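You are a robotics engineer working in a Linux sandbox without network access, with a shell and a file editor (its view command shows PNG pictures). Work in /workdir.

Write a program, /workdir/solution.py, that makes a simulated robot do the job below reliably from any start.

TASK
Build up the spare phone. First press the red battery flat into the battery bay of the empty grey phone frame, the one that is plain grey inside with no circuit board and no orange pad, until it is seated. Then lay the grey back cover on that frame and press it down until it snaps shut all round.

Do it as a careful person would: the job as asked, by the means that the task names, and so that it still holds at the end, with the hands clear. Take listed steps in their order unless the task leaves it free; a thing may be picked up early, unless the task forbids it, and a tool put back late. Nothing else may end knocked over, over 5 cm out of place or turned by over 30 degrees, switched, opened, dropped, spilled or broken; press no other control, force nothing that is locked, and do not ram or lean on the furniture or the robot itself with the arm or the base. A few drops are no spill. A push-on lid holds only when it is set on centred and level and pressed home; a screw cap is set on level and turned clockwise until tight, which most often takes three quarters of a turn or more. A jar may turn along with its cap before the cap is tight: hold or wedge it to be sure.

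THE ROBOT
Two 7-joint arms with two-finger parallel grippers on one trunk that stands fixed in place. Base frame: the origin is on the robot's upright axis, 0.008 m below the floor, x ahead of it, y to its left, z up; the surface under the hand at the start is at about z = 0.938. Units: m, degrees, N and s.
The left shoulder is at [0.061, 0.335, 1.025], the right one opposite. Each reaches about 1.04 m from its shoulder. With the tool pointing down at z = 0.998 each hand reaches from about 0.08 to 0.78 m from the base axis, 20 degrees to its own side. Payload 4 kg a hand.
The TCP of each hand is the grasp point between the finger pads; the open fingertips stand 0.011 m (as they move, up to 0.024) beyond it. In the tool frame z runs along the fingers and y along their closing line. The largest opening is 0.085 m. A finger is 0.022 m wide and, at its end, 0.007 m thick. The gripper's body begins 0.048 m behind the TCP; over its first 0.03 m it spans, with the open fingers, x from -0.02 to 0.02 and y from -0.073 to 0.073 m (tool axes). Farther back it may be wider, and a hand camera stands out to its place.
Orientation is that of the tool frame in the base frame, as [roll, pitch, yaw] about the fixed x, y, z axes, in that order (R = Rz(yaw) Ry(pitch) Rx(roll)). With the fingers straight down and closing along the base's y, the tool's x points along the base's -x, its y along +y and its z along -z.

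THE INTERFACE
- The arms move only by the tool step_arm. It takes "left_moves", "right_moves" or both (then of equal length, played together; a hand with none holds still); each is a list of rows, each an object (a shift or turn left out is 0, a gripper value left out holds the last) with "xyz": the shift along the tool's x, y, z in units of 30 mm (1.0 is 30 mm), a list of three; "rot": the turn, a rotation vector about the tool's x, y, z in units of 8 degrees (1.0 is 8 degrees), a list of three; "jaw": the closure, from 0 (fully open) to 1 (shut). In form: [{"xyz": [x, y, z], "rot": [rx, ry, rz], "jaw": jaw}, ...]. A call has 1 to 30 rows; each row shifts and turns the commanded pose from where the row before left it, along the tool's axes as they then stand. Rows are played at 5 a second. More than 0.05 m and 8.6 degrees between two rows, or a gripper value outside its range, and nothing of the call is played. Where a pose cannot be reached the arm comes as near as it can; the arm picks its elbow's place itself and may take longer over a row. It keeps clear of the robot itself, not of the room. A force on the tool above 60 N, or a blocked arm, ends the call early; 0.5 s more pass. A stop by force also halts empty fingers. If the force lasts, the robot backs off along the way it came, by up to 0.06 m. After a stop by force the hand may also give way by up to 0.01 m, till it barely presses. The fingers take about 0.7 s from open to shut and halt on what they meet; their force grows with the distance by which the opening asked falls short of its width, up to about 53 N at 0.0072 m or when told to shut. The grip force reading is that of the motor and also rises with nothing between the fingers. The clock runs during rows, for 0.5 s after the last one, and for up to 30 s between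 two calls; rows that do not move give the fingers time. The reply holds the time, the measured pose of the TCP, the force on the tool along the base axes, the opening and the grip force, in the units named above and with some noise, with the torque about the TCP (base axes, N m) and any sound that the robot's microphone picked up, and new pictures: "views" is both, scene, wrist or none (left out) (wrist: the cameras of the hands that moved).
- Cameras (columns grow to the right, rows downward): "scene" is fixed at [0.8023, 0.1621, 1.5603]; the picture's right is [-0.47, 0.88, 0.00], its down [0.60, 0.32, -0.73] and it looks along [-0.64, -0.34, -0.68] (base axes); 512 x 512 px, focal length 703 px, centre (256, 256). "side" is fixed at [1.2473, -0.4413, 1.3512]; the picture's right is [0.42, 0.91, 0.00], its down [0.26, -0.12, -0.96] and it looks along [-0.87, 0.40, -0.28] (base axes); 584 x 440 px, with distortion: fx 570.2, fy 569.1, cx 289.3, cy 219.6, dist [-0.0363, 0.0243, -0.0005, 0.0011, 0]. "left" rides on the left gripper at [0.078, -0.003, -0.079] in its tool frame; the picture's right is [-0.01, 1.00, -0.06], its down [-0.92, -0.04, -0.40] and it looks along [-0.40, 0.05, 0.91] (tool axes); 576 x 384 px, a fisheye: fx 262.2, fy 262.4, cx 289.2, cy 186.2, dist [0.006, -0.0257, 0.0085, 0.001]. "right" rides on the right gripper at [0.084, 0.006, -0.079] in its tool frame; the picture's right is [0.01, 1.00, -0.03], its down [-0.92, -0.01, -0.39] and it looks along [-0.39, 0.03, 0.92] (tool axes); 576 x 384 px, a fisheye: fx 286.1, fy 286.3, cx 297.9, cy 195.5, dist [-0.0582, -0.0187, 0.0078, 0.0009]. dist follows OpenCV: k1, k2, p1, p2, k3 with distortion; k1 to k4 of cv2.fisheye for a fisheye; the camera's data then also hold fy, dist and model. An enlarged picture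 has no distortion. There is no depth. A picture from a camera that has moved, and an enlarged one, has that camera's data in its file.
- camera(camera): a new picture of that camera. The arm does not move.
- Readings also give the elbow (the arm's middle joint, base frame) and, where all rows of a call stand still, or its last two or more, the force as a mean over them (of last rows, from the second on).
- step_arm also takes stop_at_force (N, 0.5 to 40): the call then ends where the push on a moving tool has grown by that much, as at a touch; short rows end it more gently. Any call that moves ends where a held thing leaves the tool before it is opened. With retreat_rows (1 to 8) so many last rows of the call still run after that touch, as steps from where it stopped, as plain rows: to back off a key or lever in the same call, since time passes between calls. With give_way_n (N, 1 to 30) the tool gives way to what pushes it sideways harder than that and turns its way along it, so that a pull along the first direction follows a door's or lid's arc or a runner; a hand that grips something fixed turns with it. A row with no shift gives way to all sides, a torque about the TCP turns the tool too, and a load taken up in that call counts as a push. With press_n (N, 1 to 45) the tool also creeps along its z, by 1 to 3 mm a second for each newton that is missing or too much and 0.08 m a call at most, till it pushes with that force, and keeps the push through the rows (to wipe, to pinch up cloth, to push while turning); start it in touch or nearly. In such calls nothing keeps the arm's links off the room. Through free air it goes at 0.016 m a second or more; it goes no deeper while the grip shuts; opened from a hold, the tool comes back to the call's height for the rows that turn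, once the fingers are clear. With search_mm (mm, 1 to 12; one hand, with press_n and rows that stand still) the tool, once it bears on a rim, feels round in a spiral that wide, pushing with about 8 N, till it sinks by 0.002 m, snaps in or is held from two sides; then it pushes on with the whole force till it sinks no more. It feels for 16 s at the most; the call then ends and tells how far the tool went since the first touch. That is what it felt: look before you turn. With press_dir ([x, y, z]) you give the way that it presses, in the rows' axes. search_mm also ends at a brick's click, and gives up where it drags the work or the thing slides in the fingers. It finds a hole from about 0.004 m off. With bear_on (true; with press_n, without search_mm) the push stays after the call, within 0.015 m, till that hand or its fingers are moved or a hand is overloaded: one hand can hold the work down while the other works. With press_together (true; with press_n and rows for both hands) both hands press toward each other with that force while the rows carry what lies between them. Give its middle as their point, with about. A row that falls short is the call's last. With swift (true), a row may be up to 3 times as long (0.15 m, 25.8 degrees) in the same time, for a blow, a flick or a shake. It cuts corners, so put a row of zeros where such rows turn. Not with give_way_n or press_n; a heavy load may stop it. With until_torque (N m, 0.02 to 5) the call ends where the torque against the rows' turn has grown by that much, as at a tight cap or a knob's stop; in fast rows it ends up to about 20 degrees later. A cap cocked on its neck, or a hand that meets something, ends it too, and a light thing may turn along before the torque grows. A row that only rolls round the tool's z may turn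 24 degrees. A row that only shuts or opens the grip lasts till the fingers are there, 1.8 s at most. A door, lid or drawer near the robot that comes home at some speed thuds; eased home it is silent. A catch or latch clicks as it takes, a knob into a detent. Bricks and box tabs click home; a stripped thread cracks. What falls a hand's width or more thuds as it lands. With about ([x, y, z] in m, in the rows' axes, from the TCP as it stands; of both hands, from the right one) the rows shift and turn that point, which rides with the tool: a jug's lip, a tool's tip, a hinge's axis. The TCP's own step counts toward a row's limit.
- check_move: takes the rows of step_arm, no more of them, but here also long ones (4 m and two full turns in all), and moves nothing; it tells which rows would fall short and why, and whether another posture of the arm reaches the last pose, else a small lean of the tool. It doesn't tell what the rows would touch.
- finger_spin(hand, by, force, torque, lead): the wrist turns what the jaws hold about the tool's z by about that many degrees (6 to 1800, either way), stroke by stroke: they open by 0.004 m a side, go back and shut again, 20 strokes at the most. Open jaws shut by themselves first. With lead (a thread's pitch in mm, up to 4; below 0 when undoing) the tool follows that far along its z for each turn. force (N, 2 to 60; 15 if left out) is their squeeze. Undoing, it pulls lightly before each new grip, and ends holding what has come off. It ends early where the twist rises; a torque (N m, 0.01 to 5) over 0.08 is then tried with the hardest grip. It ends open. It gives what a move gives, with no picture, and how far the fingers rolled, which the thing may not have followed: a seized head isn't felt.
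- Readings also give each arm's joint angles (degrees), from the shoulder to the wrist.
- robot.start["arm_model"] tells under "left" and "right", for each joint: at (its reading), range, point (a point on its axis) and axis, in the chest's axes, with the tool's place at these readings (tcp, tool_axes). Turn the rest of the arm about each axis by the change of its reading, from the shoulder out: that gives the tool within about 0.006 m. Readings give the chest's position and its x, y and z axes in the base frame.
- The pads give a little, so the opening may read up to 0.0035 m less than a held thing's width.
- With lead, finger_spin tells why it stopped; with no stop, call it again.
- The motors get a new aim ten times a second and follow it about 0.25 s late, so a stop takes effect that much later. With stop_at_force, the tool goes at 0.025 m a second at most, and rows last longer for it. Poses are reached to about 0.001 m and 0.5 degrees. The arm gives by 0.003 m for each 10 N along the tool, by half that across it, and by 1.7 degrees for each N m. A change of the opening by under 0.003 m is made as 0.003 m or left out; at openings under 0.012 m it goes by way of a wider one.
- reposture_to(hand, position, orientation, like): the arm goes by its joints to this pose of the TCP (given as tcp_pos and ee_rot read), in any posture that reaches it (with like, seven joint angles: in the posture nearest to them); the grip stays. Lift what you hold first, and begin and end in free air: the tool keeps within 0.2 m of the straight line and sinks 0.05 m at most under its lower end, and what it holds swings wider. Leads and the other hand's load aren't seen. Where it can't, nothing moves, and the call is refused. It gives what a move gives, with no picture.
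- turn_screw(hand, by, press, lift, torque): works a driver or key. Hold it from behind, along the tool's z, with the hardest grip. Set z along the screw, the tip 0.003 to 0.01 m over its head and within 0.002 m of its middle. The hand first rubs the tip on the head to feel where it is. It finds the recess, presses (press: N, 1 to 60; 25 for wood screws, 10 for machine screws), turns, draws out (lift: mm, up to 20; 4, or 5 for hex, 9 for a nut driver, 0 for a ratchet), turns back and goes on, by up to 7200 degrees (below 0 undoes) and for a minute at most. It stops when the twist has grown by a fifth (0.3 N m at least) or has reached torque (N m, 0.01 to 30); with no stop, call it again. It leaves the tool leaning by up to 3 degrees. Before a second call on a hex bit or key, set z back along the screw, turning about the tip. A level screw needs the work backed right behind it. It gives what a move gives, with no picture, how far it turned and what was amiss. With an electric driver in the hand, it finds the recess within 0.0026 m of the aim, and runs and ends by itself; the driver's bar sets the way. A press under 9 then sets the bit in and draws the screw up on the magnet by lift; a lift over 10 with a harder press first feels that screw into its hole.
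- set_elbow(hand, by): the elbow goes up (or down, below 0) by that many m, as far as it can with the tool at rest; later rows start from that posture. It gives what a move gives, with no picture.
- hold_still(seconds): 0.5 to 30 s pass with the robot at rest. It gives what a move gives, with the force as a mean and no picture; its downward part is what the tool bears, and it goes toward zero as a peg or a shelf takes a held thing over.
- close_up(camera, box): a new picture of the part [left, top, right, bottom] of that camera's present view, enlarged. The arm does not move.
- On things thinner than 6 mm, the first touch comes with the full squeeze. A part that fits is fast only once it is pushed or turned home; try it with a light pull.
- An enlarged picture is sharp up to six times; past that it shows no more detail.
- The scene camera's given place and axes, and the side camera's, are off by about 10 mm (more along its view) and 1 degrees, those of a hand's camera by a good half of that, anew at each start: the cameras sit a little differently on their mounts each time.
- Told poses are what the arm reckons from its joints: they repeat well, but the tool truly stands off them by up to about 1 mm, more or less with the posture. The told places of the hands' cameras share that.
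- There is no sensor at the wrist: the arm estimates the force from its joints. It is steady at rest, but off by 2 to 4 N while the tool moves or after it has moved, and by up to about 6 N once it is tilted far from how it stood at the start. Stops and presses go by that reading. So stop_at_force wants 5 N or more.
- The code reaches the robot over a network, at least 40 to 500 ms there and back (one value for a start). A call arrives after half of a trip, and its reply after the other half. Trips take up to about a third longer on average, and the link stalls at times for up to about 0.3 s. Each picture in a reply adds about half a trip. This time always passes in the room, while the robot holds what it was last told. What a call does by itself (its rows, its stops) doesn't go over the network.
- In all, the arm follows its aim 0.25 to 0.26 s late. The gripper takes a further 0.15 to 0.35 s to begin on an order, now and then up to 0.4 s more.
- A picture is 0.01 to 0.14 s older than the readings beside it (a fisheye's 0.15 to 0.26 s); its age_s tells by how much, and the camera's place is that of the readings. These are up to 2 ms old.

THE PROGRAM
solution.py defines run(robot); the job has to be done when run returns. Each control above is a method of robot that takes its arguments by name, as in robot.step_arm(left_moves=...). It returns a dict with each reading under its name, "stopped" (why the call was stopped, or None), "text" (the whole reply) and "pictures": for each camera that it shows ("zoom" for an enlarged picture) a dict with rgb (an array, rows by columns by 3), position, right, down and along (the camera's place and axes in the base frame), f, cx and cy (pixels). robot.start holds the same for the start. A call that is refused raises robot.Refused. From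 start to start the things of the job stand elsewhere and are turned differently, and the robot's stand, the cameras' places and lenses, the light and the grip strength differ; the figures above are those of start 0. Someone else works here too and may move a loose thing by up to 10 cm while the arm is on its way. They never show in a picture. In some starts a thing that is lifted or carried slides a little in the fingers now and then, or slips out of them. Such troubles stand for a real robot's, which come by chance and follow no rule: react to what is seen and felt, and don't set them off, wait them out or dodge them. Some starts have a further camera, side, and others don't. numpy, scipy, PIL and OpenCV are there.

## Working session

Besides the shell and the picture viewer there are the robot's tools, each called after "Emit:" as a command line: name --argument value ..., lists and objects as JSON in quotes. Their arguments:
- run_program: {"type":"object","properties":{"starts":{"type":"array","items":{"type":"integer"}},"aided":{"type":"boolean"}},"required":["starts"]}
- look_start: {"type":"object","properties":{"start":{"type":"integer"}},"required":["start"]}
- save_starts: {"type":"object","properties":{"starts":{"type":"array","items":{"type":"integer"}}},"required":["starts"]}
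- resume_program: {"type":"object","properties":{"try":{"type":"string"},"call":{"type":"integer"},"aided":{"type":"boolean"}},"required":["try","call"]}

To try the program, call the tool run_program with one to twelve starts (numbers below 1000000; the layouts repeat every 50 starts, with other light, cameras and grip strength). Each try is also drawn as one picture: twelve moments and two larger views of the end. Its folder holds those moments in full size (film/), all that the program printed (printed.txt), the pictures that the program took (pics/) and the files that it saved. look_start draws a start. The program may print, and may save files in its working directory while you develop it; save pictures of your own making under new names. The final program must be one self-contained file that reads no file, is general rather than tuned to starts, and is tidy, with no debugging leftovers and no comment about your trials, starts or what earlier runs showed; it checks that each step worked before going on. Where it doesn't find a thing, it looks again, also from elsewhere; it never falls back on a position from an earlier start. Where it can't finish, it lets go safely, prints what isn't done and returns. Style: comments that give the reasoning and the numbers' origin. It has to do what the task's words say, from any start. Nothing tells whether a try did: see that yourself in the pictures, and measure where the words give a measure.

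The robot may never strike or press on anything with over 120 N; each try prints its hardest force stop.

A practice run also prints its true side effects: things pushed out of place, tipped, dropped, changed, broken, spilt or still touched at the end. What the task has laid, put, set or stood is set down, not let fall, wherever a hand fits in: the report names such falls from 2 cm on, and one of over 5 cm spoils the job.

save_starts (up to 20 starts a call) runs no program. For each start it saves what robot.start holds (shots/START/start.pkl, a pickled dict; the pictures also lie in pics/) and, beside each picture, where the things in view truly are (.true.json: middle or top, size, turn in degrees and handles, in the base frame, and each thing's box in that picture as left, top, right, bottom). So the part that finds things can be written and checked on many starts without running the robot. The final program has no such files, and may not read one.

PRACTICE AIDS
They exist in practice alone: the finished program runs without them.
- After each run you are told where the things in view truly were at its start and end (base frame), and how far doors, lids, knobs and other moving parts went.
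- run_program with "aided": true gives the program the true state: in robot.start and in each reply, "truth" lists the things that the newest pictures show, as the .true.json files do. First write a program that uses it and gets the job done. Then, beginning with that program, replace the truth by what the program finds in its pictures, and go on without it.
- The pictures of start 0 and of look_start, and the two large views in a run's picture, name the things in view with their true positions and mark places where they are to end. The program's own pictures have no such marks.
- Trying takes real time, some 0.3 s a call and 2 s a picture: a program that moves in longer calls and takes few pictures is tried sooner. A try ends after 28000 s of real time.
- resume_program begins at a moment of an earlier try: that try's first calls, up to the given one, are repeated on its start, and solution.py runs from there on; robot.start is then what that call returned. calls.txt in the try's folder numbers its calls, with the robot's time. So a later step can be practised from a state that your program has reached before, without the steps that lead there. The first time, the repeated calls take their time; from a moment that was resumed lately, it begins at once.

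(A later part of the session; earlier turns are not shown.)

```bash
cd /workdir && sed -n 1,320p src/c_job.py
```

```text
# -------------------------------------------------------------------------------------------- The job

# How each part sits on the frame; heights count from the table and follow from the parts' shapes.
#   along    the seat's middle, along the frame
#   wall     how high the part's upright side reaches, by which alone it can be held
#   landing  where its underside stops when it is lowered rightly. With the battery, the fingers stop on
#            the frame's rim (5.6 mm). The cover sinks to 1.7 mm, or sticks on the rim at 3.5 mm and
#            more. Beside the frame, either would go down to 0.
#   gap      how far from the seat its corners may be seen. The bay has 2 mm of play a side. The cover
#            hides the frame and may have drawn it along, so there the heights decide.
#   loose    its top is lower than this when it lies in the seat (battery 6.9 mm, cover 8.7 mm)
#   home     and lower than this when it has snapped (5.7 mm, 7.4 mm)
Seat = namedtuple("Seat", "along wall landing gap loose home")
SEATS = {BATTERY: Seat(-20 * MM, 3.4 * MM, (1.5 * MM, 6.6 * MM), 4 * MM, 7.8 * MM, 6.3 * MM),
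         COVER: Seat(0.0, 4.8 * MM, (0.7 * MM, 2.6 * MM), 10 * MM, 9.7 * MM, 7.8 * MM)}
# A top that is felt lower than this is the empty bay, or the battery on the bare table.
LOWEST_TOP = 4.4 * MM
# Push fits take up to about 36 N, and 45 N is the most that the arm presses with. Gently first.
PRESS_FORCES = (20, 36, 45)

FINGERTIPS = Part("fingertips", 22 * MM, 22 * MM)
# Round a part the fingers open by PLAY more than its width; to hold it they ask for SQUEEZE less,
# which gives some 25 N.
PLAY, SQUEEZE = 7 * MM, 3.3 * MM
# The pads' ends are rounded and get no hold on less of a wall than this.
LEAST_HOLD = 1.2 * MM
# The least and the ample room beside a part for a finger, 7 mm thick, and its half of the play.
FINGER_ROOM = (11.5 * MM, 15 * MM)
# Where along a part it may be gripped; the battery's length allows 30 mm either way.
GRASP_OFFSETS = np.arange(-30, 31, 3) * MM
# A loose part may be pushed by most of the frame's length; the frame has to stay within 50 mm of its place.
LONGEST_SHOVE = {BATTERY: 122 * MM, COVER: 122 * MM, FRAME: 37 * MM}
# Parts are carried low, so that one that slips falls only a little: LOW clears the frame with a part
# on top (12.4 mm), HIGH the small things that stand about, such as a dish (20 mm).
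LOW, HIGH = 14 * MM, 27 * MM

# Where the hands stand to look the table over, one place after the other while a part is missing, and
# where a hand waits while the other works; y counts to each hand's own side.
VANTAGES = [(0.45, 0.15), (0.55, 0.15), (0.37, 0.15), (0.48, 0.30)]
PARKED = (0.45, 0.47)
# Stands for the calibration: the wrist's winding, then mm back from, beside and above the part. They
# spread over the wrist's easy range and over the picture. The last one is a spare.
CALIBRATION_STANDS = [(-125, 20, 55, 105), (-40, 35, -55, 75), (40, 20, -55, 95), (125, 35, 55, 75),
                      (80, 40, 0, 110), (-80, 40, 0, 110)]
# A part that has gone is first looked for this far round: someone may move it by 0.1 m.
NEARBY = 0.13
# When a part is given up. Slips are counted apart, since they tell nothing against trying again.
MOST_FAILURES, MOST_SLIPS = 16, 40

# How far a guessed pose may be off: mm along, then degrees about the part's x, y and z. The frame lies
# flat on the table; the others may lie propped on its edge, or nearly level if they are wholly on it;
# a held part can only slide along the pads.
DOUBT_UNCALIBRATED = (10, 10, 10, 2, 2, 5)
DOUBT_FRAME = (10, 10, 1.5, 0.3, 0.3, 5)
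DOUBT_LOOSE = (10, 10, 4, 2, 4, 5)
DOUBT_ON_FRAME = (10, 10, 1, 0.5, 1, 5)
DOUBT_HELD = (1, 3, 1, 2, 0.4, 1)


def hindrance(part, pose, obstacles):
    """How high above the part's underside the obstacles would hold the fingers up, by grasp offset."""
    x, y, z = apply(inverse(pose), obstacles).T
    gap = np.abs(x) - part.width / 2
    height = z * (gap > 0) * np.interp(gap, FINGER_ROOM, (1, 0))
    half_finger = FINGERTIPS.width / 2 + 2 * MM
    return np.array([height[np.abs(y - offset) < half_finger].max(initial=0) for offset in GRASP_OFFSETS])


class Job:
    """The work in hand: what is still to do, where the parts last lay, and which hand is at work."""

    def __init__(self, robot):
        self.hands = [Hand(robot, "left"), Hand(robot, "right")]
        self.hand, self.facing = self.hands[0], 90
        self.to_do = [BATTERY, COVER]
        self.places, self.map = {}, None
        # A ValueError is what a fit raises that breaks down on an odd picture.
        self.mishaps = (Trouble, robot.Refused, ValueError)

    def seat(self, part):
        return self.places[FRAME] @ shift(y=SEATS[part].along)

    def on_frame(self, part):
        """Whether the part, as last seen, overlaps the frame."""
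        if part not in self.places or FRAME not in self.places:
            return False
        return covers(FRAME, self.places[FRAME], footprint(part, self.places[part], 0.0, MM), -2 * MM).any()

    # Finding the parts

    def sight(self, hand, part, guess):
        """The part's fit in an enlarged picture of the guessed place, or None."""
        doubt = DOUBT_UNCALIBRATED
        if hand.calibrated:
            guess, doubt = hand.level(guess), DOUBT_FRAME if part is FRAME else DOUBT_LOOSE
        return recognise(hand.zoom(part, guess, CLOSE_RANGE), part, guess, doubt)

    def search(self, view, part, around, radius):
        """Goes through the six best outlines of the part's size in a wide picture, and looks closely."""
        hand = view.hand
        around, tried = lying(*around[:2, 3], hand.table, 0), []
        for guess in rough_places(view, part, around, radius, np.arange(0, 180, 3), 2.5 * MM,
                                  6 * MM if hand.calibrated else 20 * MM, count=6):
            if len(tried) == 6 or any(distance(guess, other) < 20 * MM for other in tried):
                continue
            tried.append(guess)
            out_of_reach = min(other.stretch(guess) for other in self.hands) > REACH + 0.03
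            if out_of_reach or foreign_share(view, part, guess) > MOST_FOREIGN[part] + 0.25:
                continue
            fit = self.sight(hand, part, guess)
            # Where the part is known to lie, less proof will do: it may lie on or under another there.
            familiar = part in self.places and distance(guess, self.places[part]) < 60 * MM
            if fit and (familiar or is_unmistakable(fit.view, part, fit.pose)):
                return fit
        return None

    def survey(self):
        """Looks the whole table over with both hands' cameras, from other places too if need be."""
        wanted, found, overview = [FRAME, *self.to_do], {}, None
        for vantage in VANTAGES:
            # The hand that is farther over to the other's side makes way first.
            for hand in sorted(self.hands, key=lambda hand: hand.pose[1, 3] * hand.side):
                hand.stand_by(*vantage)
            views = [hand.look() for hand in self.hands]
            overview = overview or views
            for part in wanted:
                for view in views[::-1] if part is COVER else views:
                    if part not in found:
                        fit = self.search(view, part, shift(x=0.12) @ view.camera, 0.27)
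                        if fit:
                            found[part] = self.places[part] = fit.pose
            frame_known = FRAME in found or self.on_frame(self.to_do[0])  # A dropped part may hide it.
            if frame_known and all(part in found for part in self.to_do):
                break
        if not frame_known and FRAME in self.places and self.to_do == [COVER] and COVER in found:
            self.places[FRAME] = self.places[COVER]  # It has been dragged along and lies under the cover.
        height = np.median([place[2, 3] for place in found.values()] or TABLE)
        self.map = TableMap(overview, self.places, height)
        for part in (FRAME, self.to_do[0]):
            if part not in self.places:
                raise Trouble(f"the {part.name} is nowhere to be seen")

    def look_for(self, part):
        """Looks for the part from where the hand stands: where it last lay, or else near that."""
        hand, place = self.hand, self.places[part]
        fit = self.sight(hand, part, place) or self.search(hand.look(), part, place, NEARBY)
        if not fit and part is COVER and hand.calibrated and self.on_frame(part):
            guess = hand.level(place, 4 * MM)  # It lies between 1.7 mm up, in the seat, and 5.6 mm, on top.
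            fit = recognise_by_logo(hand.zoom(part, guess, CLOSE_RANGE), guess, DOUBT_ON_FRAME)
        if fit:
            self.places[part] = fit.pose
        return fit

    def find(self, part):
        fit = self.look_for(part)
        if not fit:
            raise Trouble(f"the {part.name} is no longer where it was")
        return fit

    def inspect(self, part):
        """Measures the part from right above, following it if it has been moved."""
        hand = self.hand
        for _ in range(3):
            # From 40 mm up and 22 mm back, the camera sees the whole part past the open fingers.
            place = self.places[part]
            above = over(hand.level(place), self.facing, 40 * MM, WIDE_OPEN) @ shift(x=-22 * MM)
            hand.move(hand.within_reach(above), WIDE_OPEN)
            fit = self.find(part)
            if corner_gap(part, fit.pose, place) < 15 * MM:
                return fit
        raise Trouble(f"the {part.name} keeps moving")

    def free_place(self, part, near, margin, hands):
        """The nearest place in the hands' reach where the part would lie on bare table."""
        shifts = sorted(grid(np.eye(4), 0.24, 0.24, 8 * MM).reshape(-1, 3), key=np.linalg.norm)
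        for room in (margin, margin / 2):
            for offset in shifts:
                place = shift(*offset) @ self.hand.level(near)
                if (all(hand.stretch(place) < REACH - 0.03 for hand in hands)
                        and self.map.bare_share(part, place, room) == 1):
                    return place
        raise Trouble(f"there is no free place for the {part.name}")

    # Getting a hand ready

    def choose(self, *places):
        """The hand, and the way round, that serves these places with most ease; None if none can."""
        options = []
        for hand in self.hands:
            # Costs are in metres of stretch. A calibrated hand saves a minute; and while a dropped part
            # hides the frame, only the hand that was at work knows the frame's place well.
            saving = 0.08 + (hand is self.hand) * (1.0 if self.on_frame(self.to_do[0]) else 0.02)
            stretch = max(hand.stretch(place) for place in places)
            for facing in (90, -90):
                # The arm is at ease up to 0.55 m and less exact near its full reach; the wrist is at
                # ease up to 150 degrees.
                winding = max(abs(hand.winding(place @ turn(facing))) for place in places)
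                cost = max(stretch, 0.55) + max(stretch - 0.63, 0) - hand.calibrated * saving
                cost += 0.0001 * winding + 0.004 * max(winding - 150, 0)
                if stretch < REACH or len(places) == 1:
                    options.append((cost, hand, facing))
        return min(options, key=lambda option: option[0])[1:] if options else None

    def call_up(self, choice, target):
        """Gets the other hand out of the way, and this one's camera calibrated on the target."""
        self.hand, self.facing = choice
        for other in self.hands:
            if other is not self.hand and other.pose[1, 3] * other.side < PARKED[1] - 0.02:
                other.stand_by(*PARKED)
        if not self.hand.calibrated:
            self.calibrate(target)

    def feel_table(self, near):
        """How much higher than thought the table is, by a touch on a bare spot."""
        hand = self.hand
        spot = self.free_place(FINGERTIPS, near, 22 * MM, [hand])
        yaw = hand.bearing(spot) + hand.winding(hand.pose)
        hand.move(over(lying(*spot[:3, 3], yaw), 0, 45 * MM, 0.0), 0.0)
        hand.rise(-23 * MM)  # This leaves twice the error of the height as seen.
        height = hand.touch()
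        hand.rise(45 * MM)
        return height

    def calibrate(self, part):
        """Finds the table's height, and the camera's true place from five views of the part."""
        hand, fits = self.hand, {}
        for stand in CALIBRATION_STANDS + CALIBRATION_STANDS[::-1]:
            if len(fits) == 5 or stand in fits:
                continue
            winding, back, aside, height = stand
            place = self.places[part]
            above = down(*place[:2, 3], place[2, 3] + height * MM, hand.bearing(place) + winding * hand.side)
            hand.move(hand.within_reach(above @ shift(-back * MM, aside * MM)), WIDE_OPEN)
            fit = self.look_for(part)
            if fit and distance(fit.pose, place) < 25 * MM:
                fits[stand] = fit
            elif fit:  # That is more than the camera can be off: the part has been moved.
                fits.clear()
        if len(fits) < 4:
            raise Trouble(f"the {part.name} was not seen from enough sides to check the camera")

        # Of two touches the lower counts, in case one meets something flat that looks like table.
        place = self.places[part]
        hand.table = place[2, 3]
        hand.table += min(self.feel_table(place @ shift(x=aside)) for aside in (-0.1, 0.1))

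        # The views should agree to under a pixel; one that doesn't is left out.
        mount, place, worst = solve_mount(list(fits.values()), hand.table)
        if worst > 0.2 * MM:
            solutions = [solve_mount(rest, hand.table) for rest in combinations(fits.values(), len(fits) - 1)]
            mount, place, worst = min(solutions, key=lambda solution: solution[2])
        if worst > 0.3 * MM:
            raise Trouble(f"the views of the {part.name} do not agree")
        hand.mount, hand.calibrated, self.places[part] = mount, True, place

    # Picking up

    def surroundings(self, part, fit):
        """Points on the foreign things that a fit's picture shows beside the part."""
        area = (self.hand.level(fit.pose), part.width / 2 + 22 * MM, 45 * MM, 1 * MM)
        things = grid(*area)[clutter(fit.view, *area)[0]]
        things[:, 2] = fit.pose[2, 3] + FRAME.height  # Their height is unknown, so they count as in the way.
        for own in {FRAME, *self.to_do} & self.places.keys():
            things = things[~covers(own, self.places[own], things, 9 * MM)]  # With their shadows.
        return things

    def other_tops(self, part):
        """Points on the tops of the job's other parts; the bay is no obstacle while it is empty."""
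        tops = [np.empty((0, 3))]
        for other in {FRAME, *self.to_do} & self.places.keys() - {part}:
            top = footprint(other, self.hand.level(self.places[other], other.height), 0.0, MM).reshape(-1, 3)
            tops.append(top[~covers(BAY, self.seat(part), top, 0.0)] if part is BATTERY else top)
        return np.vstack(tops)

    def straddle(self, part, grasp):
        """Lowers the open fingers round the part, and tells how high on it they met the ground."""
        hand, opening = self.hand, part.width + PLAY
        hand.move(over(grasp, self.facing, 26 * MM, opening), opening)
        hand.move(over(grasp, self.facing, 20 * MM, opening))  # A short move ends more exactly.
        return hand.touch() + hand.table - grasp[2, 3]

    def grip(self, part, place, grasp, propped):
        """Closes the fingers on the part and lifts it; tells whether they got hold of it."""
        # The parts are so thin that the fingers feel for the ground and close half a millimetre above it.
        hand = self.hand
        foot = ground = self.straddle(part, grasp)
        if ground > SEATS[part].wall - LEAST_HOLD:
            return False
        if propped:
            # A propped part is taken at its height as seen. But where the frame's edges run beside the
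            # cover's, that height is unsure; the frame, 4 mm narrower, then slips out of a deep grip.
            alongside = part is COVER and abs(wrap(yaw_of(place) - yaw_of(self.places[FRAME]))) < 4
            foot = min(ground, 0.0) if alongside else 0.0
        hold = over(grasp, self.facing, max(ground, foot + 0.5 * MM), part.width)
        hand.rise(hold[2, 3] - hand.pose[2, 3])
        hand.set_opening(part.width - SQUEEZE)
        if not hand.grips(part):
            hand.rise(2 * MM)
            hand.set_opening(part.width + PLAY)
            return False
        hand.load, hand.snapped = Load(part, inverse(hold) @ shift(z=foot) @ place, place), False
        hand.rise(LOW - 4 * MM if propped else LOW)
        if propped and foot < -1 * MM:  # Fingers that reach below it would keep it out of its seat.
            self.set_down(place, [hand])
            raise Displaced(f"the {part.name} was laid down to be gripped anew")
        return True

    def pick(self, part, hindrance_ahead=0.0):
        """Takes the part up by its long sides; if that can't be done, it pushes it free."""
        hand = self.hand
        fit = self.inspect(part)
        propped = self.on_frame(part) or fit.pose[2, 3] > hand.table + 2 * MM
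        place = fit.pose if propped else hand.level(fit.pose)

        # Room for the fingers here counts most, then room at the frame, then nearness to the middle.
        obstacles = np.vstack([self.surroundings(part, fit), self.other_tops(part)])
        cost = 10 * hindrance(part, place, obstacles) + 2 * hindrance_ahead + np.abs(GRASP_OFFSETS) / 8
        if self.grip(part, place, place @ shift(y=GRASP_OFFSETS[cost.argmin()]), propped):
```

```bash
cd /workdir && sed -n 320,600p src/c_job.py
```

```text
        if self.grip(part, place, place @ shift(y=GRASP_OFFSETS[cost.argmin()]), propped):
            return
        if part is BATTERY and corner_gap(part, place, self.seat(part)) < 16 * MM:
            self.sweep_into_bay()
        else:
            self.shove(part, place, obstacles)
        hand.rise(25 * MM)
        raise Displaced(f"the {part.name} had to be pushed to a better place")

    def sweep_into_bay(self):
        """Slides a battery that lies half in its bay the rest of the way, with the inside of a finger."""
        hand = self.hand
        place, bay = hand.level(self.places[BATTERY]), hand.level(self.seat(BATTERY))
        aside, along = (inverse(bay) @ place)[:2, 3]
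        goal, above_rim = bay @ shift(-np.sign(aside) * (PLAY / 2 + MM), along), FRAME.height + 0.8 * MM
        self.straddle(BATTERY, place)
        hand.rise(above_rim - hand.tip_height)
        hand.move(over(goal, self.facing, above_rim, hand.opening), step=3 * MM)

    def shove(self, part, place, obstacles):
        """Pushes the part by one edge, the shortest free way to where the fingers can get round it."""
        hand, options = self.hand, []
        obstacles = np.vstack([obstacles, self.map.things + [0, 0, 20 * MM]])
        high = apply(inverse(place), obstacles)[:, 2] > 2 * MM
        in_the_way = obstacles[high & ~covers(part, place, obstacles, 0.0)]
        least_bare = self.map.bare_share(part, place, 0.0) - 0.3  # This keeps it on the table.
        for way in np.array([(0, 1, 0), (0, -1, 0), (1, 0, 0), (-1, 0, 0)]):
            # The shut fingers set out behind the edge. They may ride over a floor of other things as
            # long as they still catch that edge.
            edge = place @ shift(*-way * [part.width / 2, part.length / 2, 0])
            behind, floor = hand.level(edge) @ shift(*-way * 15 * MM), hand.table
            heading = hand.level(place)[:3, :3] @ way
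            for stroke in np.arange(0, LONGEST_SHOVE[part], 5 * MM):
                finger, goal = shift(*heading * stroke) @ behind, shift(*heading * stroke) @ place
                floor = obstacles[covers(FINGERTIPS, finger, obstacles, 1 * MM), 2].max(initial=floor)
                if (floor > edge[2, 3] + 2 * MM or covers(part, goal, in_the_way, -8 * MM).any()
                        or hand.stretch(finger) > REACH or self.map.bare_share(part, goal, 0.0) < least_bare):
                    break
                # If no one stroke makes room, the longest opens the most ways for the next.
                roomy = hindrance(part, goal, obstacles)[1:-1].min() < 0.5 * MM
                if stroke > 12 * MM and hand.stretch(goal) < REACH - 0.01:
                    travel = heading * (stroke + 6 * MM)  # The fingers meet the edge after 6 mm.
                    options.append((stroke if roomy else 1 - stroke, behind, floor, goal, travel))
        if not options:
            raise Trouble(f"the {part.name} is hemmed in")
        _, behind, floor, goal, travel = min(options, key=lambda option: option[0])
        hand.rise(max(floor - hand.table - self.feel(behind), 0.0) + 0.8 * MM)
        self.places[part] = goal
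        hand.move(shift(*travel) @ hand.pose, step=5 * MM)

    # Carrying and laying

    def carry(self, place):
        """Takes the load to just above a place."""
        hand = self.hand
        part, in_tool, _ = hand.load
        to_tool = inverse(in_tool)
        way = [pose @ in_tool for pose in hand.way_to(hand.level(place, LOW) @ to_tool)]
        # The fingers stand 11 mm out, and the rim of a dish is mapped up to 15 mm off, being seen aslant.
        height = HIGH if self.map.things_under(part, way, 28 * MM) else LOW
        if way[0][2, 3] < hand.table + height - 3 * MM:
            hand.move(hand.level(way[0], height) @ to_tool)
        hand.move(hand.level(place, height) @ to_tool)

    def check_load(self):
        """Measures how the load sits in the fingers, as it may have slid."""
        hand = self.hand
        part, in_tool, _ = hand.load
        view = hand.zoom(part, hand.pose @ in_tool, 12 * MM)
        fit = recognise(view, part, view.tool @ in_tool, DOUBT_HELD)
        if not fit:
            hand.play(SETTLE)  # A new reading tells whether it has dropped out altogether.
            raise Trouble(f"the {part.name} does not sit properly in the fingers")
        hand.load = hand.load._replace(in_tool=inverse(view.tool) @ fit.pose)

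    def look_past_load(self):
        """Measures the load and the frame from one stand, so that the arm's own error drops out."""
        # The load is held beside the frame, far enough for the camera to see past the finger, and if
        # possible over bare table, against which its edges show best.
        hand, frame = self.hand, self.places[FRAME]
        part, in_tool, _ = hand.load
        aside = part.width / 2 + FRAME.width / 2 + 28 * MM
        places = [frame @ shift(x, y * MM) for x in (-aside, aside) for y in range(-90, 91, 15)]
        frame_in_view = [place for place in places if 0 < (in_tool @ inverse(place) @ frame)[0, 3] < 60 * MM]

        def merit(place):
            too_far = max(hand.stretch(place) - REACH + 0.02, 0)
            return (self.map.bare_share(part, place, 10 * MM) - 20 * too_far
                    - 3 * distance(place, frame) - distance(place, hand.pose) / 3)

        self.carry(hand.within_reach(max(frame_in_view, key=merit)))
        self.check_load()
        self.find(FRAME)

    def lower(self, place, tolerance):
        """Lowers the load on to a place, and tells how high above the table it came to rest."""
        hand = self.hand
        part, in_tool, _ = hand.load
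        # The aim is put right in small steps down, above the frame's rim. Of an error under 1 mm only
        # three fifths are taken out at a time, lest the arm hunt to and fro.
        for height in np.linspace(11, 7.5, 6) * MM:
            error = inverse(hand.level(place)) @ hand.pose @ in_tool
            kept = 0.4 if np.linalg.norm(error[:2, 3]) < 1 * MM else 0.0
            aim = hand.level(place, height) @ lying(*kept * error[:2, 3], 0, kept * yaw_of(error))
            hand.move(aim @ inverse(in_tool))
            if corner_gap(part, hand.pose @ in_tool, hand.level(place)) < tolerance:
                break
        hand.touch()
        return (hand.pose @ in_tool)[2, 3] - hand.table

    def release(self):
        hand = self.hand
        part, in_tool, _ = hand.load
        self.places[part], hand.load = hand.pose @ in_tool, None
        hand.set_opening(part.width + PLAY)
        hand.rise(30 * MM)

    def set_down(self, near, hands):
        """Lays the load on the bare table, with room for the fingers, where these hands reach it."""
        place = self.free_place(self.hand.load.part, near, 16 * MM, hands)
        self.carry(place)
        self.lower(place, 3 * MM)
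        self.release()

    def lay(self, part):
        """Lowers the held part into its seat, and lets go only when the height shows that it is in."""
        # Rubbing about on the rim would drag the light frame along. So a part that sticks is lifted
        # and lowered anew, later also a little to each side, in steps of the cover's 0.6 mm of play.
        hand = self.hand
        lowest, highest = SEATS[part].landing
        tolerance = 0.35 * MM if part is COVER else 0.8 * MM
        for spread in (0, 0.6 * MM, 1.2 * MM):
            self.look_past_load()
            self.carry(self.seat(part))
            for x, y in [(0, 0), (0, 1), (0, -1), (1, 0), (-1, 0)][:5 if spread else 2]:
                height = self.lower(self.seat(part) @ shift(x * spread, y * spread), tolerance)
                if (height > lowest and min(height, hand.tip_height) < highest) or hand.snapped:
                    self.release()
                    return
                if height <= lowest:  # It met the table: the frame has been moved.
                    break
                hand.rise(10 * MM - height)
            hand.rise(5 * MM)
        raise Blocked(f"the {part.name} does not go down into place")

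    # Pressing home

    def feel(self, place):
        """The height of whatever lies at a place, by a light touch of the shut fingers."""
        hand, place = self.hand, self.hand.level(place)
        is_open = hand.opening > 5 * MM
        clear = 22 * MM if is_open else 13 * MM
        if hand.tip_height < clear - 2 * MM:
            hand.rise(clear - hand.tip_height)
        if is_open:
            hand.move(over(place, self.facing, clear, 0.0))
            hand.set_opening(0.0)
        hand.move(over(place, self.facing, 15 * MM, 0.0))
        return hand.touch()

    def rests_in_seat(self, part):
        """Whether the part lies in its seat, ready to be pressed; if so, the fingers stay on it."""
        hand = self.hand
        place = self.inspect(part).pose
        frame = self.sight(hand, FRAME, self.places[FRAME])
        if frame:
            self.places[FRAME] = frame.pose
        # With one edge on the rim, a part falls by over 3 mm towards the other.
        slope = (np.abs(place[2, :2]) * [part.width, part.length]).max()
        askew = corner_gap(part, place, self.seat(part)) > SEATS[part].gap or slope > 3 * MM
        if askew and not hand.snapped:
            return False
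        if LOWEST_TOP < self.feel(place) < SEATS[part].loose:
            return True
        hand.rise(25 * MM)
        return False

    def press(self, part):
        """Presses the middle and then both ends, ever harder, until it has snapped and lies flush."""
        hand, tops = self.hand, {}
        for along in (0, -0.28, 0.28):  # So far out, the fingertips still lie wholly on the battery.
            spot = self.places[part] @ shift(y=along * part.length)
            if along:
                self.feel(spot)
            for force in PRESS_FORCES:
                hand.push(force)
                tops[along] = self.feel(spot)
                home = SEATS[part].home
                if hand.snapped:  # The arm may read high; the ends have to match the middle within 0.5 mm.
                    home = max(home, tops[0]) + 0.5 * MM
                flush = LOWEST_TOP < tops[along] < home
                if flush and hand.snapped:
                    break
            if not flush:
                raise Jammed(f"the {part.name} does not snap home")
        hand.rise(25 * MM)
        if part is COVER and not hand.snapped:
            # On the bare table the cover would feel just as flush, but the frame would be in sight.
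            hand.move(shift(z=0.12) @ hand.within_reach(hand.pose, 0.55), WIDE_OPEN)
            if self.look_for(FRAME):
                raise Trouble("the cover lies beside the frame")
        print(f"The {part.name} is pressed home, {'with' if hand.snapped else 'without'} a snap; its top is "
              f"{min(tops.values()) / MM:.1f} to {max(tops.values()) / MM:.1f} mm above the table.")
        hand.snapped = False

    # The course of the job

    def check_frame(self, part, blocked):
        """Tells what beside the frame would hinder the fingers; if they were blocked, it makes room."""
        fit = self.inspect(FRAME)
        things = self.surroundings(FRAME, fit)
        ahead = hindrance(part, self.seat(part), things)
        if blocked and ahead.min() > 1 * MM:
            self.shove(FRAME, self.hand.level(fit.pose), np.vstack([things, self.other_tops(FRAME)]))
            raise Trouble("the frame had to be pushed clear of what lies beside it")
        return ahead

    def install(self, part, last_trouble):
        """Takes the part from wherever it now lies into its seat, and presses it home."""
        if not self.choose(self.places[part], self.seat(part)):
            # Neither hand reaches both, so one lays the part ready for the other.
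            self.call_up(self.choose(self.places[part]), part)
            self.pick(part)
            self.set_down(self.places[part], self.hands)
        self.call_up(self.choose(self.places[part], self.seat(part)) or self.choose(self.seat(part)), FRAME)
        stacked = self.on_frame(part)
        if isinstance(last_trouble, Jammed) or not (stacked and self.rests_in_seat(part)):
            self.pick(part, 0.0 if stacked else self.check_frame(part, isinstance(last_trouble, Blocked)))
            self.lay(part)
            if not self.rests_in_seat(part):
                raise Trouble(f"the {part.name} lies askew on the frame")
        self.press(part)

    def let_go(self):
        """Empties the hand: lays a held part back on the table, or just opens after a slip."""
        hand = self.hand
        if hand.load and hand.grips(hand.load.part):
            self.set_down(hand.load.origin, [hand])
        elif hand.load:
            self.release()

    def complete(self, part):
        """Keeps at one part, looking again after each trouble; tells whether it was pressed home."""
        trouble, failures, slips = None, 0, 0
        while failures < MOST_FAILURES and slips < MOST_SLIPS:
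            try:
                self.let_go()
                if isinstance(trouble, Displaced):
                    self.inspect(part)
                elif trouble or part not in self.places:
                    self.survey()
                self.install(part, trouble)
                return True
            except self.mishaps as error:
                print(f"Looking again: {error}.")
                trouble = error
            if isinstance(trouble, Slipped):
                slips += 1
            else:
                failures += 1
                if failures % 4 == 0 and not self.on_frame(part):  # The calibration may be at fault.
                    self.hand.calibrated = False
        return False

    def withdraw(self):
        """Sets down whatever is still held and takes both hands clear."""
        for step in (self.let_go, *(partial(hand.stand_by, *PARKED) for hand in self.hands)):
            try:
                step()
            except self.mishaps as error:
                print(f"While taking the hands clear: {error}.")


def run(robot):
    job = Job(robot)
    while job.to_do and job.complete(job.to_do[0]):
        job.to_do.pop(0)
    for part in job.to_do:
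        print(f"Not done: the {part.name} is not pressed home.")
    job.withdraw()
```

```bash
cd /workdir && cat tr.sh; ls runs/037_start153 | head; cat src/x_debug.py; cat src/e_drop3.py
```

```text
# usage: tr.sh run from to
grep -v -E "aim err|> (carry|call_up|release|lay|look_past)|not recognised" runs/$1/dbg.txt | grep -v -E "^ *[0-9.]+ +#.*\[\]$" | awk -v a=${2:-0} -v b=${3:-99999} '$1>=a && $1<=b' | sed -E 's/sight +(left|right) ([a-z]+) \[[^]]*\]/see \1 \2/' | cut -c1-170
calls.txt
dbg.txt
film
film.png
log.pkl
pics
printed.txt
solution.py


# ---- debug tail ----
import time as _time, pickle as _pickle
np.set_printoptions(precision=2,suppress=True,linewidth=200)
_out=open('dbg.txt','w'); _T=[0]; _LOG=[]
def _p(*a): print('%6.1f'%_T[0],*a,file=_out,flush=True)
def tilt_of(pose): return float(np.degrees(np.arccos(min(abs(pose[2, 2]), 1.0))))
def _ps(p): return '[%.2f %.2f %.2f y%.2f t%.2f]'%(*p[:3,3]*1e3,yaw_of(p),tilt_of(p))
def _fmt(a):
    if isinstance(a,(Hand,Part)): return a.name
    if isinstance(a,Fit): return 'Fit(%.2f %s)'%(a.support,_ps(a.pose))
    if isinstance(a,View): return 'view'
    if isinstance(a,np.ndarray): return _ps(a) if a.shape==(4,4) else str(np.round(a*1e3).astype(int))
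    if isinstance(a,(float,np.floating)): return '%.2f'%(a*1e3)
    if isinstance(a,(list,tuple)): return '('+' '.join(map(_fmt,a))+')'
    return '' if isinstance(a,Job) or callable(a) else str(a)
def _wrap(cls,name,pre=False):
    f=getattr(cls,name) if cls else globals()[name]
    def g(*a,**k):
        if pre: _p('>',name,*map(_fmt,a))
        r=f(*a,**k)
        if not pre: _p(name,*map(_fmt,a),'->',_fmt(r))
        return r
    setattr(cls,name,g) if cls else globals().__setitem__(name,g)
for _n in 'sight lower feel free_place rests_in_seat'.split(): _wrap(Job,_n)
for _n in 'survey call_up pick lay carry release press sweep_into_bay look_past_load'.split(): _wrap(Job,_n,True)
_wrap(None,'is_unmistakable')
_sh=Job.shove
def _shove(s,part,place,o):
    _p('> shove',part.name,_ps(place),'rel',_ps(inverse(s.places[FRAME])@place)); _sh(s,part,place,o); _p('   shoved to',_ps(inverse(place)@s.hand.pose))
Job.shove=_shove
_fr=hindrance
def hindrance(*a):
    r=_fr(*a)
    if r.max()>0.0003 and __import__('sys')._getframe(1).f_code.co_name!='shove': _p('hindrance',_fmt(r))
    return r
_so=Hand.set_opening
def _set_opening(h,o):
    _so(h,o)
    if 0.05<o<0.06 or 0.07<o<0.075: _p('closed %.1f tips %.2f'%(h.opening*1e3,h.tip_height*1e3))
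Hand.set_opening=_set_opening
_AIM=[None]
_lo=Job.lower
def _lower(s,place,tol):
    _AIM[0]=s.hand.level(place)
    try: return _lo(s,place,tol)
    finally: _AIM[0]=None
Job.lower=_lower
def _err(h):
    d=inverse(_AIM[0])@h.pose@h.load.in_tool; return '%.2f %.2f %.2f yaw %.2f'%(*d[:3,3]*1e3,yaw_of(d))
_mv=Hand.move
def _move(h,*a,**k):
    _mv(h,*a,**k)
    if _AIM[0] is not None: _p('      aim err',_err(h))
Hand.move=_move
_to=Hand.touch
def _touch(h):
    r=_to(h)
    if _AIM[0] is not None: _p('      landed',_err(h))
    elif h.opening>0.005 or not h.calibrated: _p('touch %.2f'%(r*1e3))
    return r
Hand.touch=_touch
MOST_FAILURES=12
_sm=solve_mount
def solve_mount(f,t):
    r=_sm(f,t); _p('mount',r[0][:3,3]*1e3,np.degrees(Rotation.from_matrix(r[0][:3,:3]).as_rotvec()),_fmt(r[1:])); return r
_cl=Job.check_load
def _check_load(s):
    h=s.hand; b=h.load.in_tool; r=_cl(s); d=inverse(b)@h.load.in_tool
    _p('check_load change',d[:3,3]*1e3,np.degrees(Rotation.from_matrix(d[:3,:3]).as_rotvec())); return r
Job.check_load=_check_load
_rec=recognise
def recognise(view,part,guess,*d):
    r=_rec(view,part,guess,*d)
    if view is not None:
        h=view.hand
        _LOG.append(dict(hp=h.pose,pic=view.lens,hand=h.name,opening=view.opening,cit=h.camera_in_tool,mount=h.mount,cal=h.calibrated,load=view.load and (view.load.part.name,view.load.in_tool),part=part.name,guess=guess,doubts=d,pose=r and r.pose,t=_T[0]))
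        dd=inverse(h.pose)@view.tool
        if np.linalg.norm(dd[:3,3])>0.7e-3 or abs(yaw_of(dd))>0.25: _p('   MOVING',dd[:3,3]*1e3,'%.2f'%yaw_of(dd))
        if not r: _p('   not recognised: log',len(_LOG)-1)
    return r
class _Robot:
    def __init__(s,r): s.r=r; s.start=r.start; s.Refused=r.Refused; s.n=0
    def __getattr__(s,name):
        def f(**k):
            r=getattr(s.r,name)(**k); s.n+=1; _T[0]=r.get('t',_T[0])
            if name not in('camera','close_up'):
                ex=[l for l in r['text'].split('\n') if not l.startswith(('left_','right_','chest','t:','left joints','right joints')) and 'as much as was asked' not in l]
                h=k.get('hand') or ('left' if 'left_moves' in k else 'right')
                if ex or 'press_n' in k or name!='step_arm': _p('   #%d'%s.n,name,k.get('press_n',''),r.get(h+'_tcp_pos'),r.get(h+'_ft_force'),r.get(h+'_gripper_width'),r.get(h+'_joint angles'),ex)
            return r
        return f
_print=print
def print(*a,**k):
    if 'file' not in k: _p('PRINT',*a)
    _print(*a,**k)
_run=run
def run(robot):
    t=_time.process_time()
    try: _run(_Robot(robot))
    finally:
        _p('cpu',_time.process_time()-t); _pickle.dump(_LOG,open('log.pkl','wb'))

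_lay0=Job.lay
_rng=np.random.default_rng(__import__('os').getpid()+int(__import__('time').time()))
def _some(n,far): return [(_rng.uniform(-far,far),_rng.normal(0,12),_rng.normal(0,5)) for _ in range(n)]
_sg=lambda: _rng.choice([-1,1])
_DROPS={BATTERY:_some(2,50)+[(_rng.normal(0,5),_rng.normal(0,15),_rng.normal(0,8))],
        COVER:_some(2,60)+[(_rng.normal(0,6),_rng.normal(0,10),_rng.normal(0,6)) for _ in range(4)]}
def _lay(self,part):
    hand=self.hand
    if _DROPS[part]:
        x,y,a=_DROPS[part].pop(0)
        _p('DROP %s %.1f %.1f %.1f'%(part.name,x,y,a))
        spot=self.seat(part)@lying(x*MM,y*MM,0,a)
        ok=lambda s: s[0,3]>min(0.40,self.seat(part)[0,3]-0.012) and hand.stretch(s)<0.665 and not self.map.things_under(part,[s],0.0)
        if not ok(spot): spot=self.seat(part)@lying(-x*MM,y*MM,0,a)
        if not ok(spot): spot=self.seat(part)@lying(x*MM/8,y*MM/3,0,a)
        self.carry(spot)
        hand.set_opening(part.width+PLAY)
    return _lay0(self,part)
Job.lay=_lay
```

```bash
cd /workdir && sh tr.sh 037_start153 | grep -E "see .* frame -> Fit|DROP|shove|PRINT|lower|free_place" | cut -c1-150
```

```text
  11.1 see left frame -> Fit(1.00 [541.27 177.20 933.60 y14.37 t0.31])
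  20.7 see left frame -> Fit(1.00 [540.85 174.67 932.97 y14.37 t0.32])
  25.3 see left frame -> Fit(1.00 [554.85 209.71 933.06 y15.17 t0.12])
  31.1 see left frame -> Fit(1.00 [556.97 214.90 933.65 y15.23 t0.05])
  36.2 see left frame -> Fit(1.00 [552.18 217.93 932.75 y15.24 t0.30])
  40.2 see left frame -> Fit(1.00 [555.30 217.11 933.13 y15.24 t0.04])
  46.9 see left frame -> Fit(1.00 [552.11 209.48 933.11 y15.23 t0.18])
  50.7 see left frame -> Fit(1.00 [555.10 209.90 933.08 y15.21 t0.14])
  50.7 free_place  fingertips [458.61 183.67 933.26 y15.21 t0.14] 22.00 (left) -> [458.61 127.67 933.08 y15.21 t0.00]
  62.2 free_place  fingertips [651.60 236.13 932.89 y15.21 t0.14] 22.00 (left) -> [651.60 140.13 933.08 y15.21 t0.00]
  76.8 see left frame -> Fit(1.00 [553.10 213.63 931.89 y15.41 t0.14])
  93.7 DROP battery -16.5 -6.9 2.5
  98.6 PRINT Looking again: the battery slipped out of the fingers.
 107.3 see left frame -> Fit(0.70 [553.27 213.60 932.13 y15.41 t0.10])
 123.9 DROP battery -31.5 3.2 -1.9
 127.2 PRINT Looking again: the battery slipped out of the fingers.
 135.6 see left frame -> Fit(0.62 [553.78 214.07 932.21 y15.37 t0.10])
 156.2 > shove battery [529.11 186.99 937.37 y14.17 t3.37] rel [-30.96 -19.58 5.17 y-1.20 t3.43]
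 169.7    shoved to [-1.44 -34.87 24.11 y-90.16 t3.09]
 171.4 PRINT Looking again: the battery had to be pushed to a better place.
 177.0 see left frame -> Fit(0.72 [553.69 229.28 932.01 y11.97 t0.15])
 192.8 DROP battery 4.1 -11.2 5.5
 197.6 PRINT Looking again: the battery slipped out of the fingers.
 206.3 see left frame -> Fit(0.85 [554.13 229.37 932.00 y11.97 t0.17])
 226.0 see left frame -> Fit(1.00 [553.90 229.62 932.00 y12.11 t0.08])
 232.8 lower  [558.10 210.07 932.01 y12.11 t0.08] 0.80 -> 5.20
 239.3 see left frame -> Fit(1.00 [553.92 229.62 932.01 y12.18 t0.12])
 288.7 PRINT The battery is pressed home, with a snap; its top is 5.5 to 5.8 mm above the table.
 295.5 see left frame -> Fit(1.00 [554.33 229.48 932.20 y12.17 t0.18])
 316.6 DROP cover -52.9 -8.4 -8.9
 325.4 PRINT Looking again: the cover slipped out of the fingers.
 355.4 DROP cover -27.1 -3.3 -3.3
 359.0 PRINT Looking again: the cover slipped out of the fingers.
 384.6 free_place  cover [528.29 219.65 937.06 y9.72 t4.52] 16.00 (left) -> [464.29 203.65 931.90 y9.72 t0.00]
 390.9 lower  [464.29 203.65 931.90 y9.72 t0.00] 3.00 -> 0.11
 394.8 PRINT Looking again: the cover was laid down to be gripped anew.
 401.6 see left frame -> Fit(1.00 [554.22 229.80 931.90 y12.13 t0.12])
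 417.5 DROP cover -1.9 -0.3 2.8
 422.6 PRINT Looking again: the cover slipped out of the fingers.
 458.6 free_place  cover [553.09 229.53 938.07 y14.78 t0.22] 16.00 (left) -> [465.09 197.53 931.90 y14.78 t0.00]
 466.4 lower  [465.09 197.53 931.90 y14.78 t0.00] 3.00 -> 0.21
 470.1 PRINT Looking again: the cover was laid down to be gripped anew.
 475.7 see left frame -> Fit(1.00 [554.06 229.82 931.80 y12.20 t0.08])
 490.9 DROP cover 6.2 6.5 3.3
 495.9 PRINT Looking again: the cover slipped out of the fingers.
 521.6 free_place  cover [544.26 233.70 936.89 y14.30 t3.80] 16.00 (left) -> [464.26 201.70 931.90 y14.30 t0.00]
 529.0 lower  [464.26 201.70 931.90 y14.30 t0.00] 3.00 -> 0.21
 532.9 PRINT Looking again: the cover was laid down to be gripped anew.
 539.0 see left frame -> Fit(1.00 [553.87 229.54 931.86 y12.34 t0.05])
 554.5 DROP cover -0.3 2.1 -2.4
 559.8 PRINT Looking again: the cover slipped out of the fingers.
 587.9 free_place  cover [557.01 231.95 937.82 y11.93 t3.68] 16.00 (left) -> [461.01 231.95 931.90 y11.93 t0.00]
 595.7 lower  [461.01 231.95 931.90 y11.93 t0.00] 3.00 -> 0.31
 599.5 PRINT Looking again: the cover was laid down to be gripped anew.
 605.8 see left frame -> Fit(1.00 [555.60 230.04 932.08 y11.63 t0.05])
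 610.5 see left frame -> Fit(1.00 [555.19 229.84 932.01 y11.64 t0.19])
 615.1 see left frame -> Fit(1.00 [555.33 229.91 932.02 y11.64 t0.16])
 619.7 see left frame -> Fit(1.00 [555.32 229.96 931.81 y11.66 t0.16])
 623.4 see left frame -> Fit(1.00 [555.53 230.03 932.14 y11.67 t0.27])
 623.4 free_place  fingertips [457.60 209.80 931.92 y11.67 t0.27] 22.00 (left) -> [393.60 209.80 932.14 y11.67 t0.00]
 634.2 free_place  fingertips [653.46 250.26 932.35 y11.67 t0.27] 22.00 (left) -> [677.46 146.26 932.14 y11.67 t0.00]
 651.3 see left frame -> Fit(1.00 [555.47 230.05 931.95 y11.64 t0.04])
 666.9 DROP cover -8.8 11.4 -15.1
 671.7 PRINT Looking again: the cover slipped out of the fingers.
 702.4 see left frame -> Fit(1.00 [556.35 229.98 931.59 y11.58 t0.09])
 712.9 lower  [556.35 229.98 931.59 y11.58 t0.09] 0.35 -> 0.38
 766.3 PRINT The cover is pressed home, with a snap; its top is 7.4 to 7.5 mm above the table.
```

```bash
cd /workdir && sed -n 1,40p runs/037_start153/dbg.txt | cut -c1-200; sed -n 1,30p runs/037_start153/calls.txt | cut -c1-200; ls runs/037_start153/film; sh tr.sh 037_start153 140 180
```

```text
   0.0 > survey 
   7.5    #2 reposture_to  [0.4503, 0.1502, 1.2033] [-0.4, 0.2, -0.4] 0.0851 [22.1, 17.6, -3.8, 56.4, 1.0, 105.8, 150.1] []
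  11.1    not recognised: log 0
  11.1 sight  left frame [464.70 -105.50 951.77 y15.00 t0.00] -> None
  11.1 sight  left frame [537.20 177.00 938.00 y15.00 t0.00] -> Fit(1.00 [541.27 177.20 933.60 y14.37 t0.31])
  11.1 is_unmistakable view frame [541.27 177.20 933.60 y14.37 t0.31] -> True
  11.1 sight  left battery [437.20 197.00 938.00 y87.00 t0.00] -> Fit(1.00 [438.18 199.10 934.34 y87.58 t0.25])
  11.1 is_unmistakable view battery [438.18 199.10 934.34 y87.58 t0.25] -> True
  11.1 sight  right cover [464.20 -118.80 951.52 y15.00 t0.00] -> Fit(1.00 [466.13 -118.82 950.46 y-164.75 t1.02])
  11.1 is_unmistakable view cover [466.13 -118.82 950.46 y-164.75 t1.02] -> True
  11.1 > call_up  (left -90) frame
  20.7 sight  left frame [541.27 177.20 933.60 y14.37 t0.31] -> Fit(1.00 [540.85 174.67 932.97 y14.37 t0.32])
  25.3    not recognised: log 5
  25.3 sight  left frame [540.85 174.67 932.97 y14.37 t0.32] -> None
  25.3 sight  left frame [558.35 207.17 938.00 y15.00 t0.00] -> Fit(1.00 [554.85 209.71 933.06 y15.17 t0.12])
  31.1 sight  left frame [554.85 209.71 933.06 y15.17 t0.12] -> Fit(1.00 [556.97 214.90 933.65 y15.23 t0.05])
  36.2 sight  left frame [556.97 214.90 933.65 y15.23 t0.05] -> Fit(1.00 [552.18 217.93 932.75 y15.24 t0.30])
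  40.2 sight  left frame [552.18 217.93 932.75 y15.24 t0.30] -> Fit(1.00 [555.30 217.11 933.13 y15.24 t0.04])
  46.9 sight  left frame [555.30 217.11 933.13 y15.24 t0.04] -> Fit(1.00 [552.11 209.48 933.11 y15.23 t0.18])
  50.7 sight  left frame [552.11 209.48 933.11 y15.23 t0.18] -> Fit(1.00 [555.10 209.90 933.08 y15.21 t0.14])
  50.7 free_place  fingertips [458.61 183.67 933.26 y15.21 t0.14] 22.00 (left) -> [458.61 127.67 933.08 y15.21 t0.00]
  60.2 touch -1.18
  62.2 free_place  fingertips [651.60 236.13 932.89 y15.21 t0.14] 22.00 (left) -> [651.60 140.13 933.08 y15.21 t0.00]
  71.5 touch -1.08
  73.6 mount [-0.4   4.    2.78] [ 0.23 -0.11 -0.24] ([553.11 213.56 931.90 y15.41 t0.00] 0.08)
  76.8 sight  left frame [553.11 213.56 931.90 y15.41 t0.00] -> Fit(1.00 [553.10 213.63 931.89 y15.41 t0.14])
  76.8 > pick  battery [0 0 0 0 0 0 0 0 0 0 0 0 0 0 0 0 0 0 0 0 0]
  81.2 sight  left battery [438.18 199.10 934.34 y87.58 t0.25] -> Fit(1.00 [442.05 198.04 932.24 y87.70 t0.16])
  88.7 touch 0.30
  92.2 closed 60.7 tips 0.82
  93.7 > lay  battery
  93.7 DROP battery -16.5 -6.9 2.5
  93.7 > carry  [544.35 183.36 931.92 y17.86 t0.14]
  98.6 PRINT Looking again: the battery slipped out of the fingers.
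  98.6 > release 
 104.4 sight  left battery [544.49 183.43 946.27 y18.10 t0.10] -> Fit(1.00 [545.45 184.76 937.79 y17.72 t0.16])
 104.4 > call_up  (left -90) frame
 107.3 sight  left battery [545.45 184.76 937.79 y17.72 t0.16] -> Fit(1.00 [545.35 184.75 937.97 y17.72 t0.18])
 107.3 sight  left frame [553.10 213.63 931.89 y15.41 t0.14] -> Fit(0.70 [553.27 213.60 932.13 y15.41 t0.10])
 107.3 rests_in_seat  battery -> False
1 1.8 s step_arm
2 7.5 s reposture_to
3 8.7 s step_arm
4 9.8 s step_arm
5 10.0 s camera
6 11.1 s step_arm
7 11.3 s camera
8 11.9 s close_up
9 12.4 s close_up
10 12.9 s close_up
11 13.6 s close_up
12 17.1 s step_arm
13 19.7 s step_arm
14 20.7 s step_arm
15 20.9 s close_up
16 24.3 s step_arm
17 25.3 s step_arm
18 25.5 s close_up
19 26.0 s camera
20 26.7 s close_up
21 30.1 s step_arm
22 31.1 s step_arm
23 31.3 s close_up
24 35.1 s step_arm
25 36.2 s step_arm
26 36.3 s close_up
27 39.2 s step_arm
28 40.2 s step_arm
29 40.4 s close_up
30 45.8 s step_arm
00_0s.png
01_36s.png
02_66s.png
03_100s.png
04_127s.png
05_188s.png
06_235s.png
07_329s.png
08_412s.png
09_568s.png
10_667s.png
11_771s.png
 147.0 touch 3.80
 151.8 closed 58.1 tips 7.18
 156.2 > shove battery [529.11 186.99 937.37 y14.17 t3.37] rel [-30.96 -19.58 5.17 y-1.20 t3.43]
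 166.4 feel  [542.83 132.70 931.90 y14.17 t0.00] -> 5.80
 169.7    shoved to [-1.44 -34.87 24.11 y-90.16 t3.09]
 171.4 PRINT Looking again: the battery had to be pushed to a better place.
 174.1 see left battery -> Fit(1.00 [531.94 206.24 937.38 y10.97 t5.46])
 177.0 see left battery -> Fit(0.97 [531.65 206.08 936.94 y10.95 t3.67])
 177.0 see left frame -> Fit(0.72 [553.69 229.28 932.01 y11.97 t0.15])
 177.0 rests_in_seat  battery -> False
 177.0 > pick  battery 0.00
```

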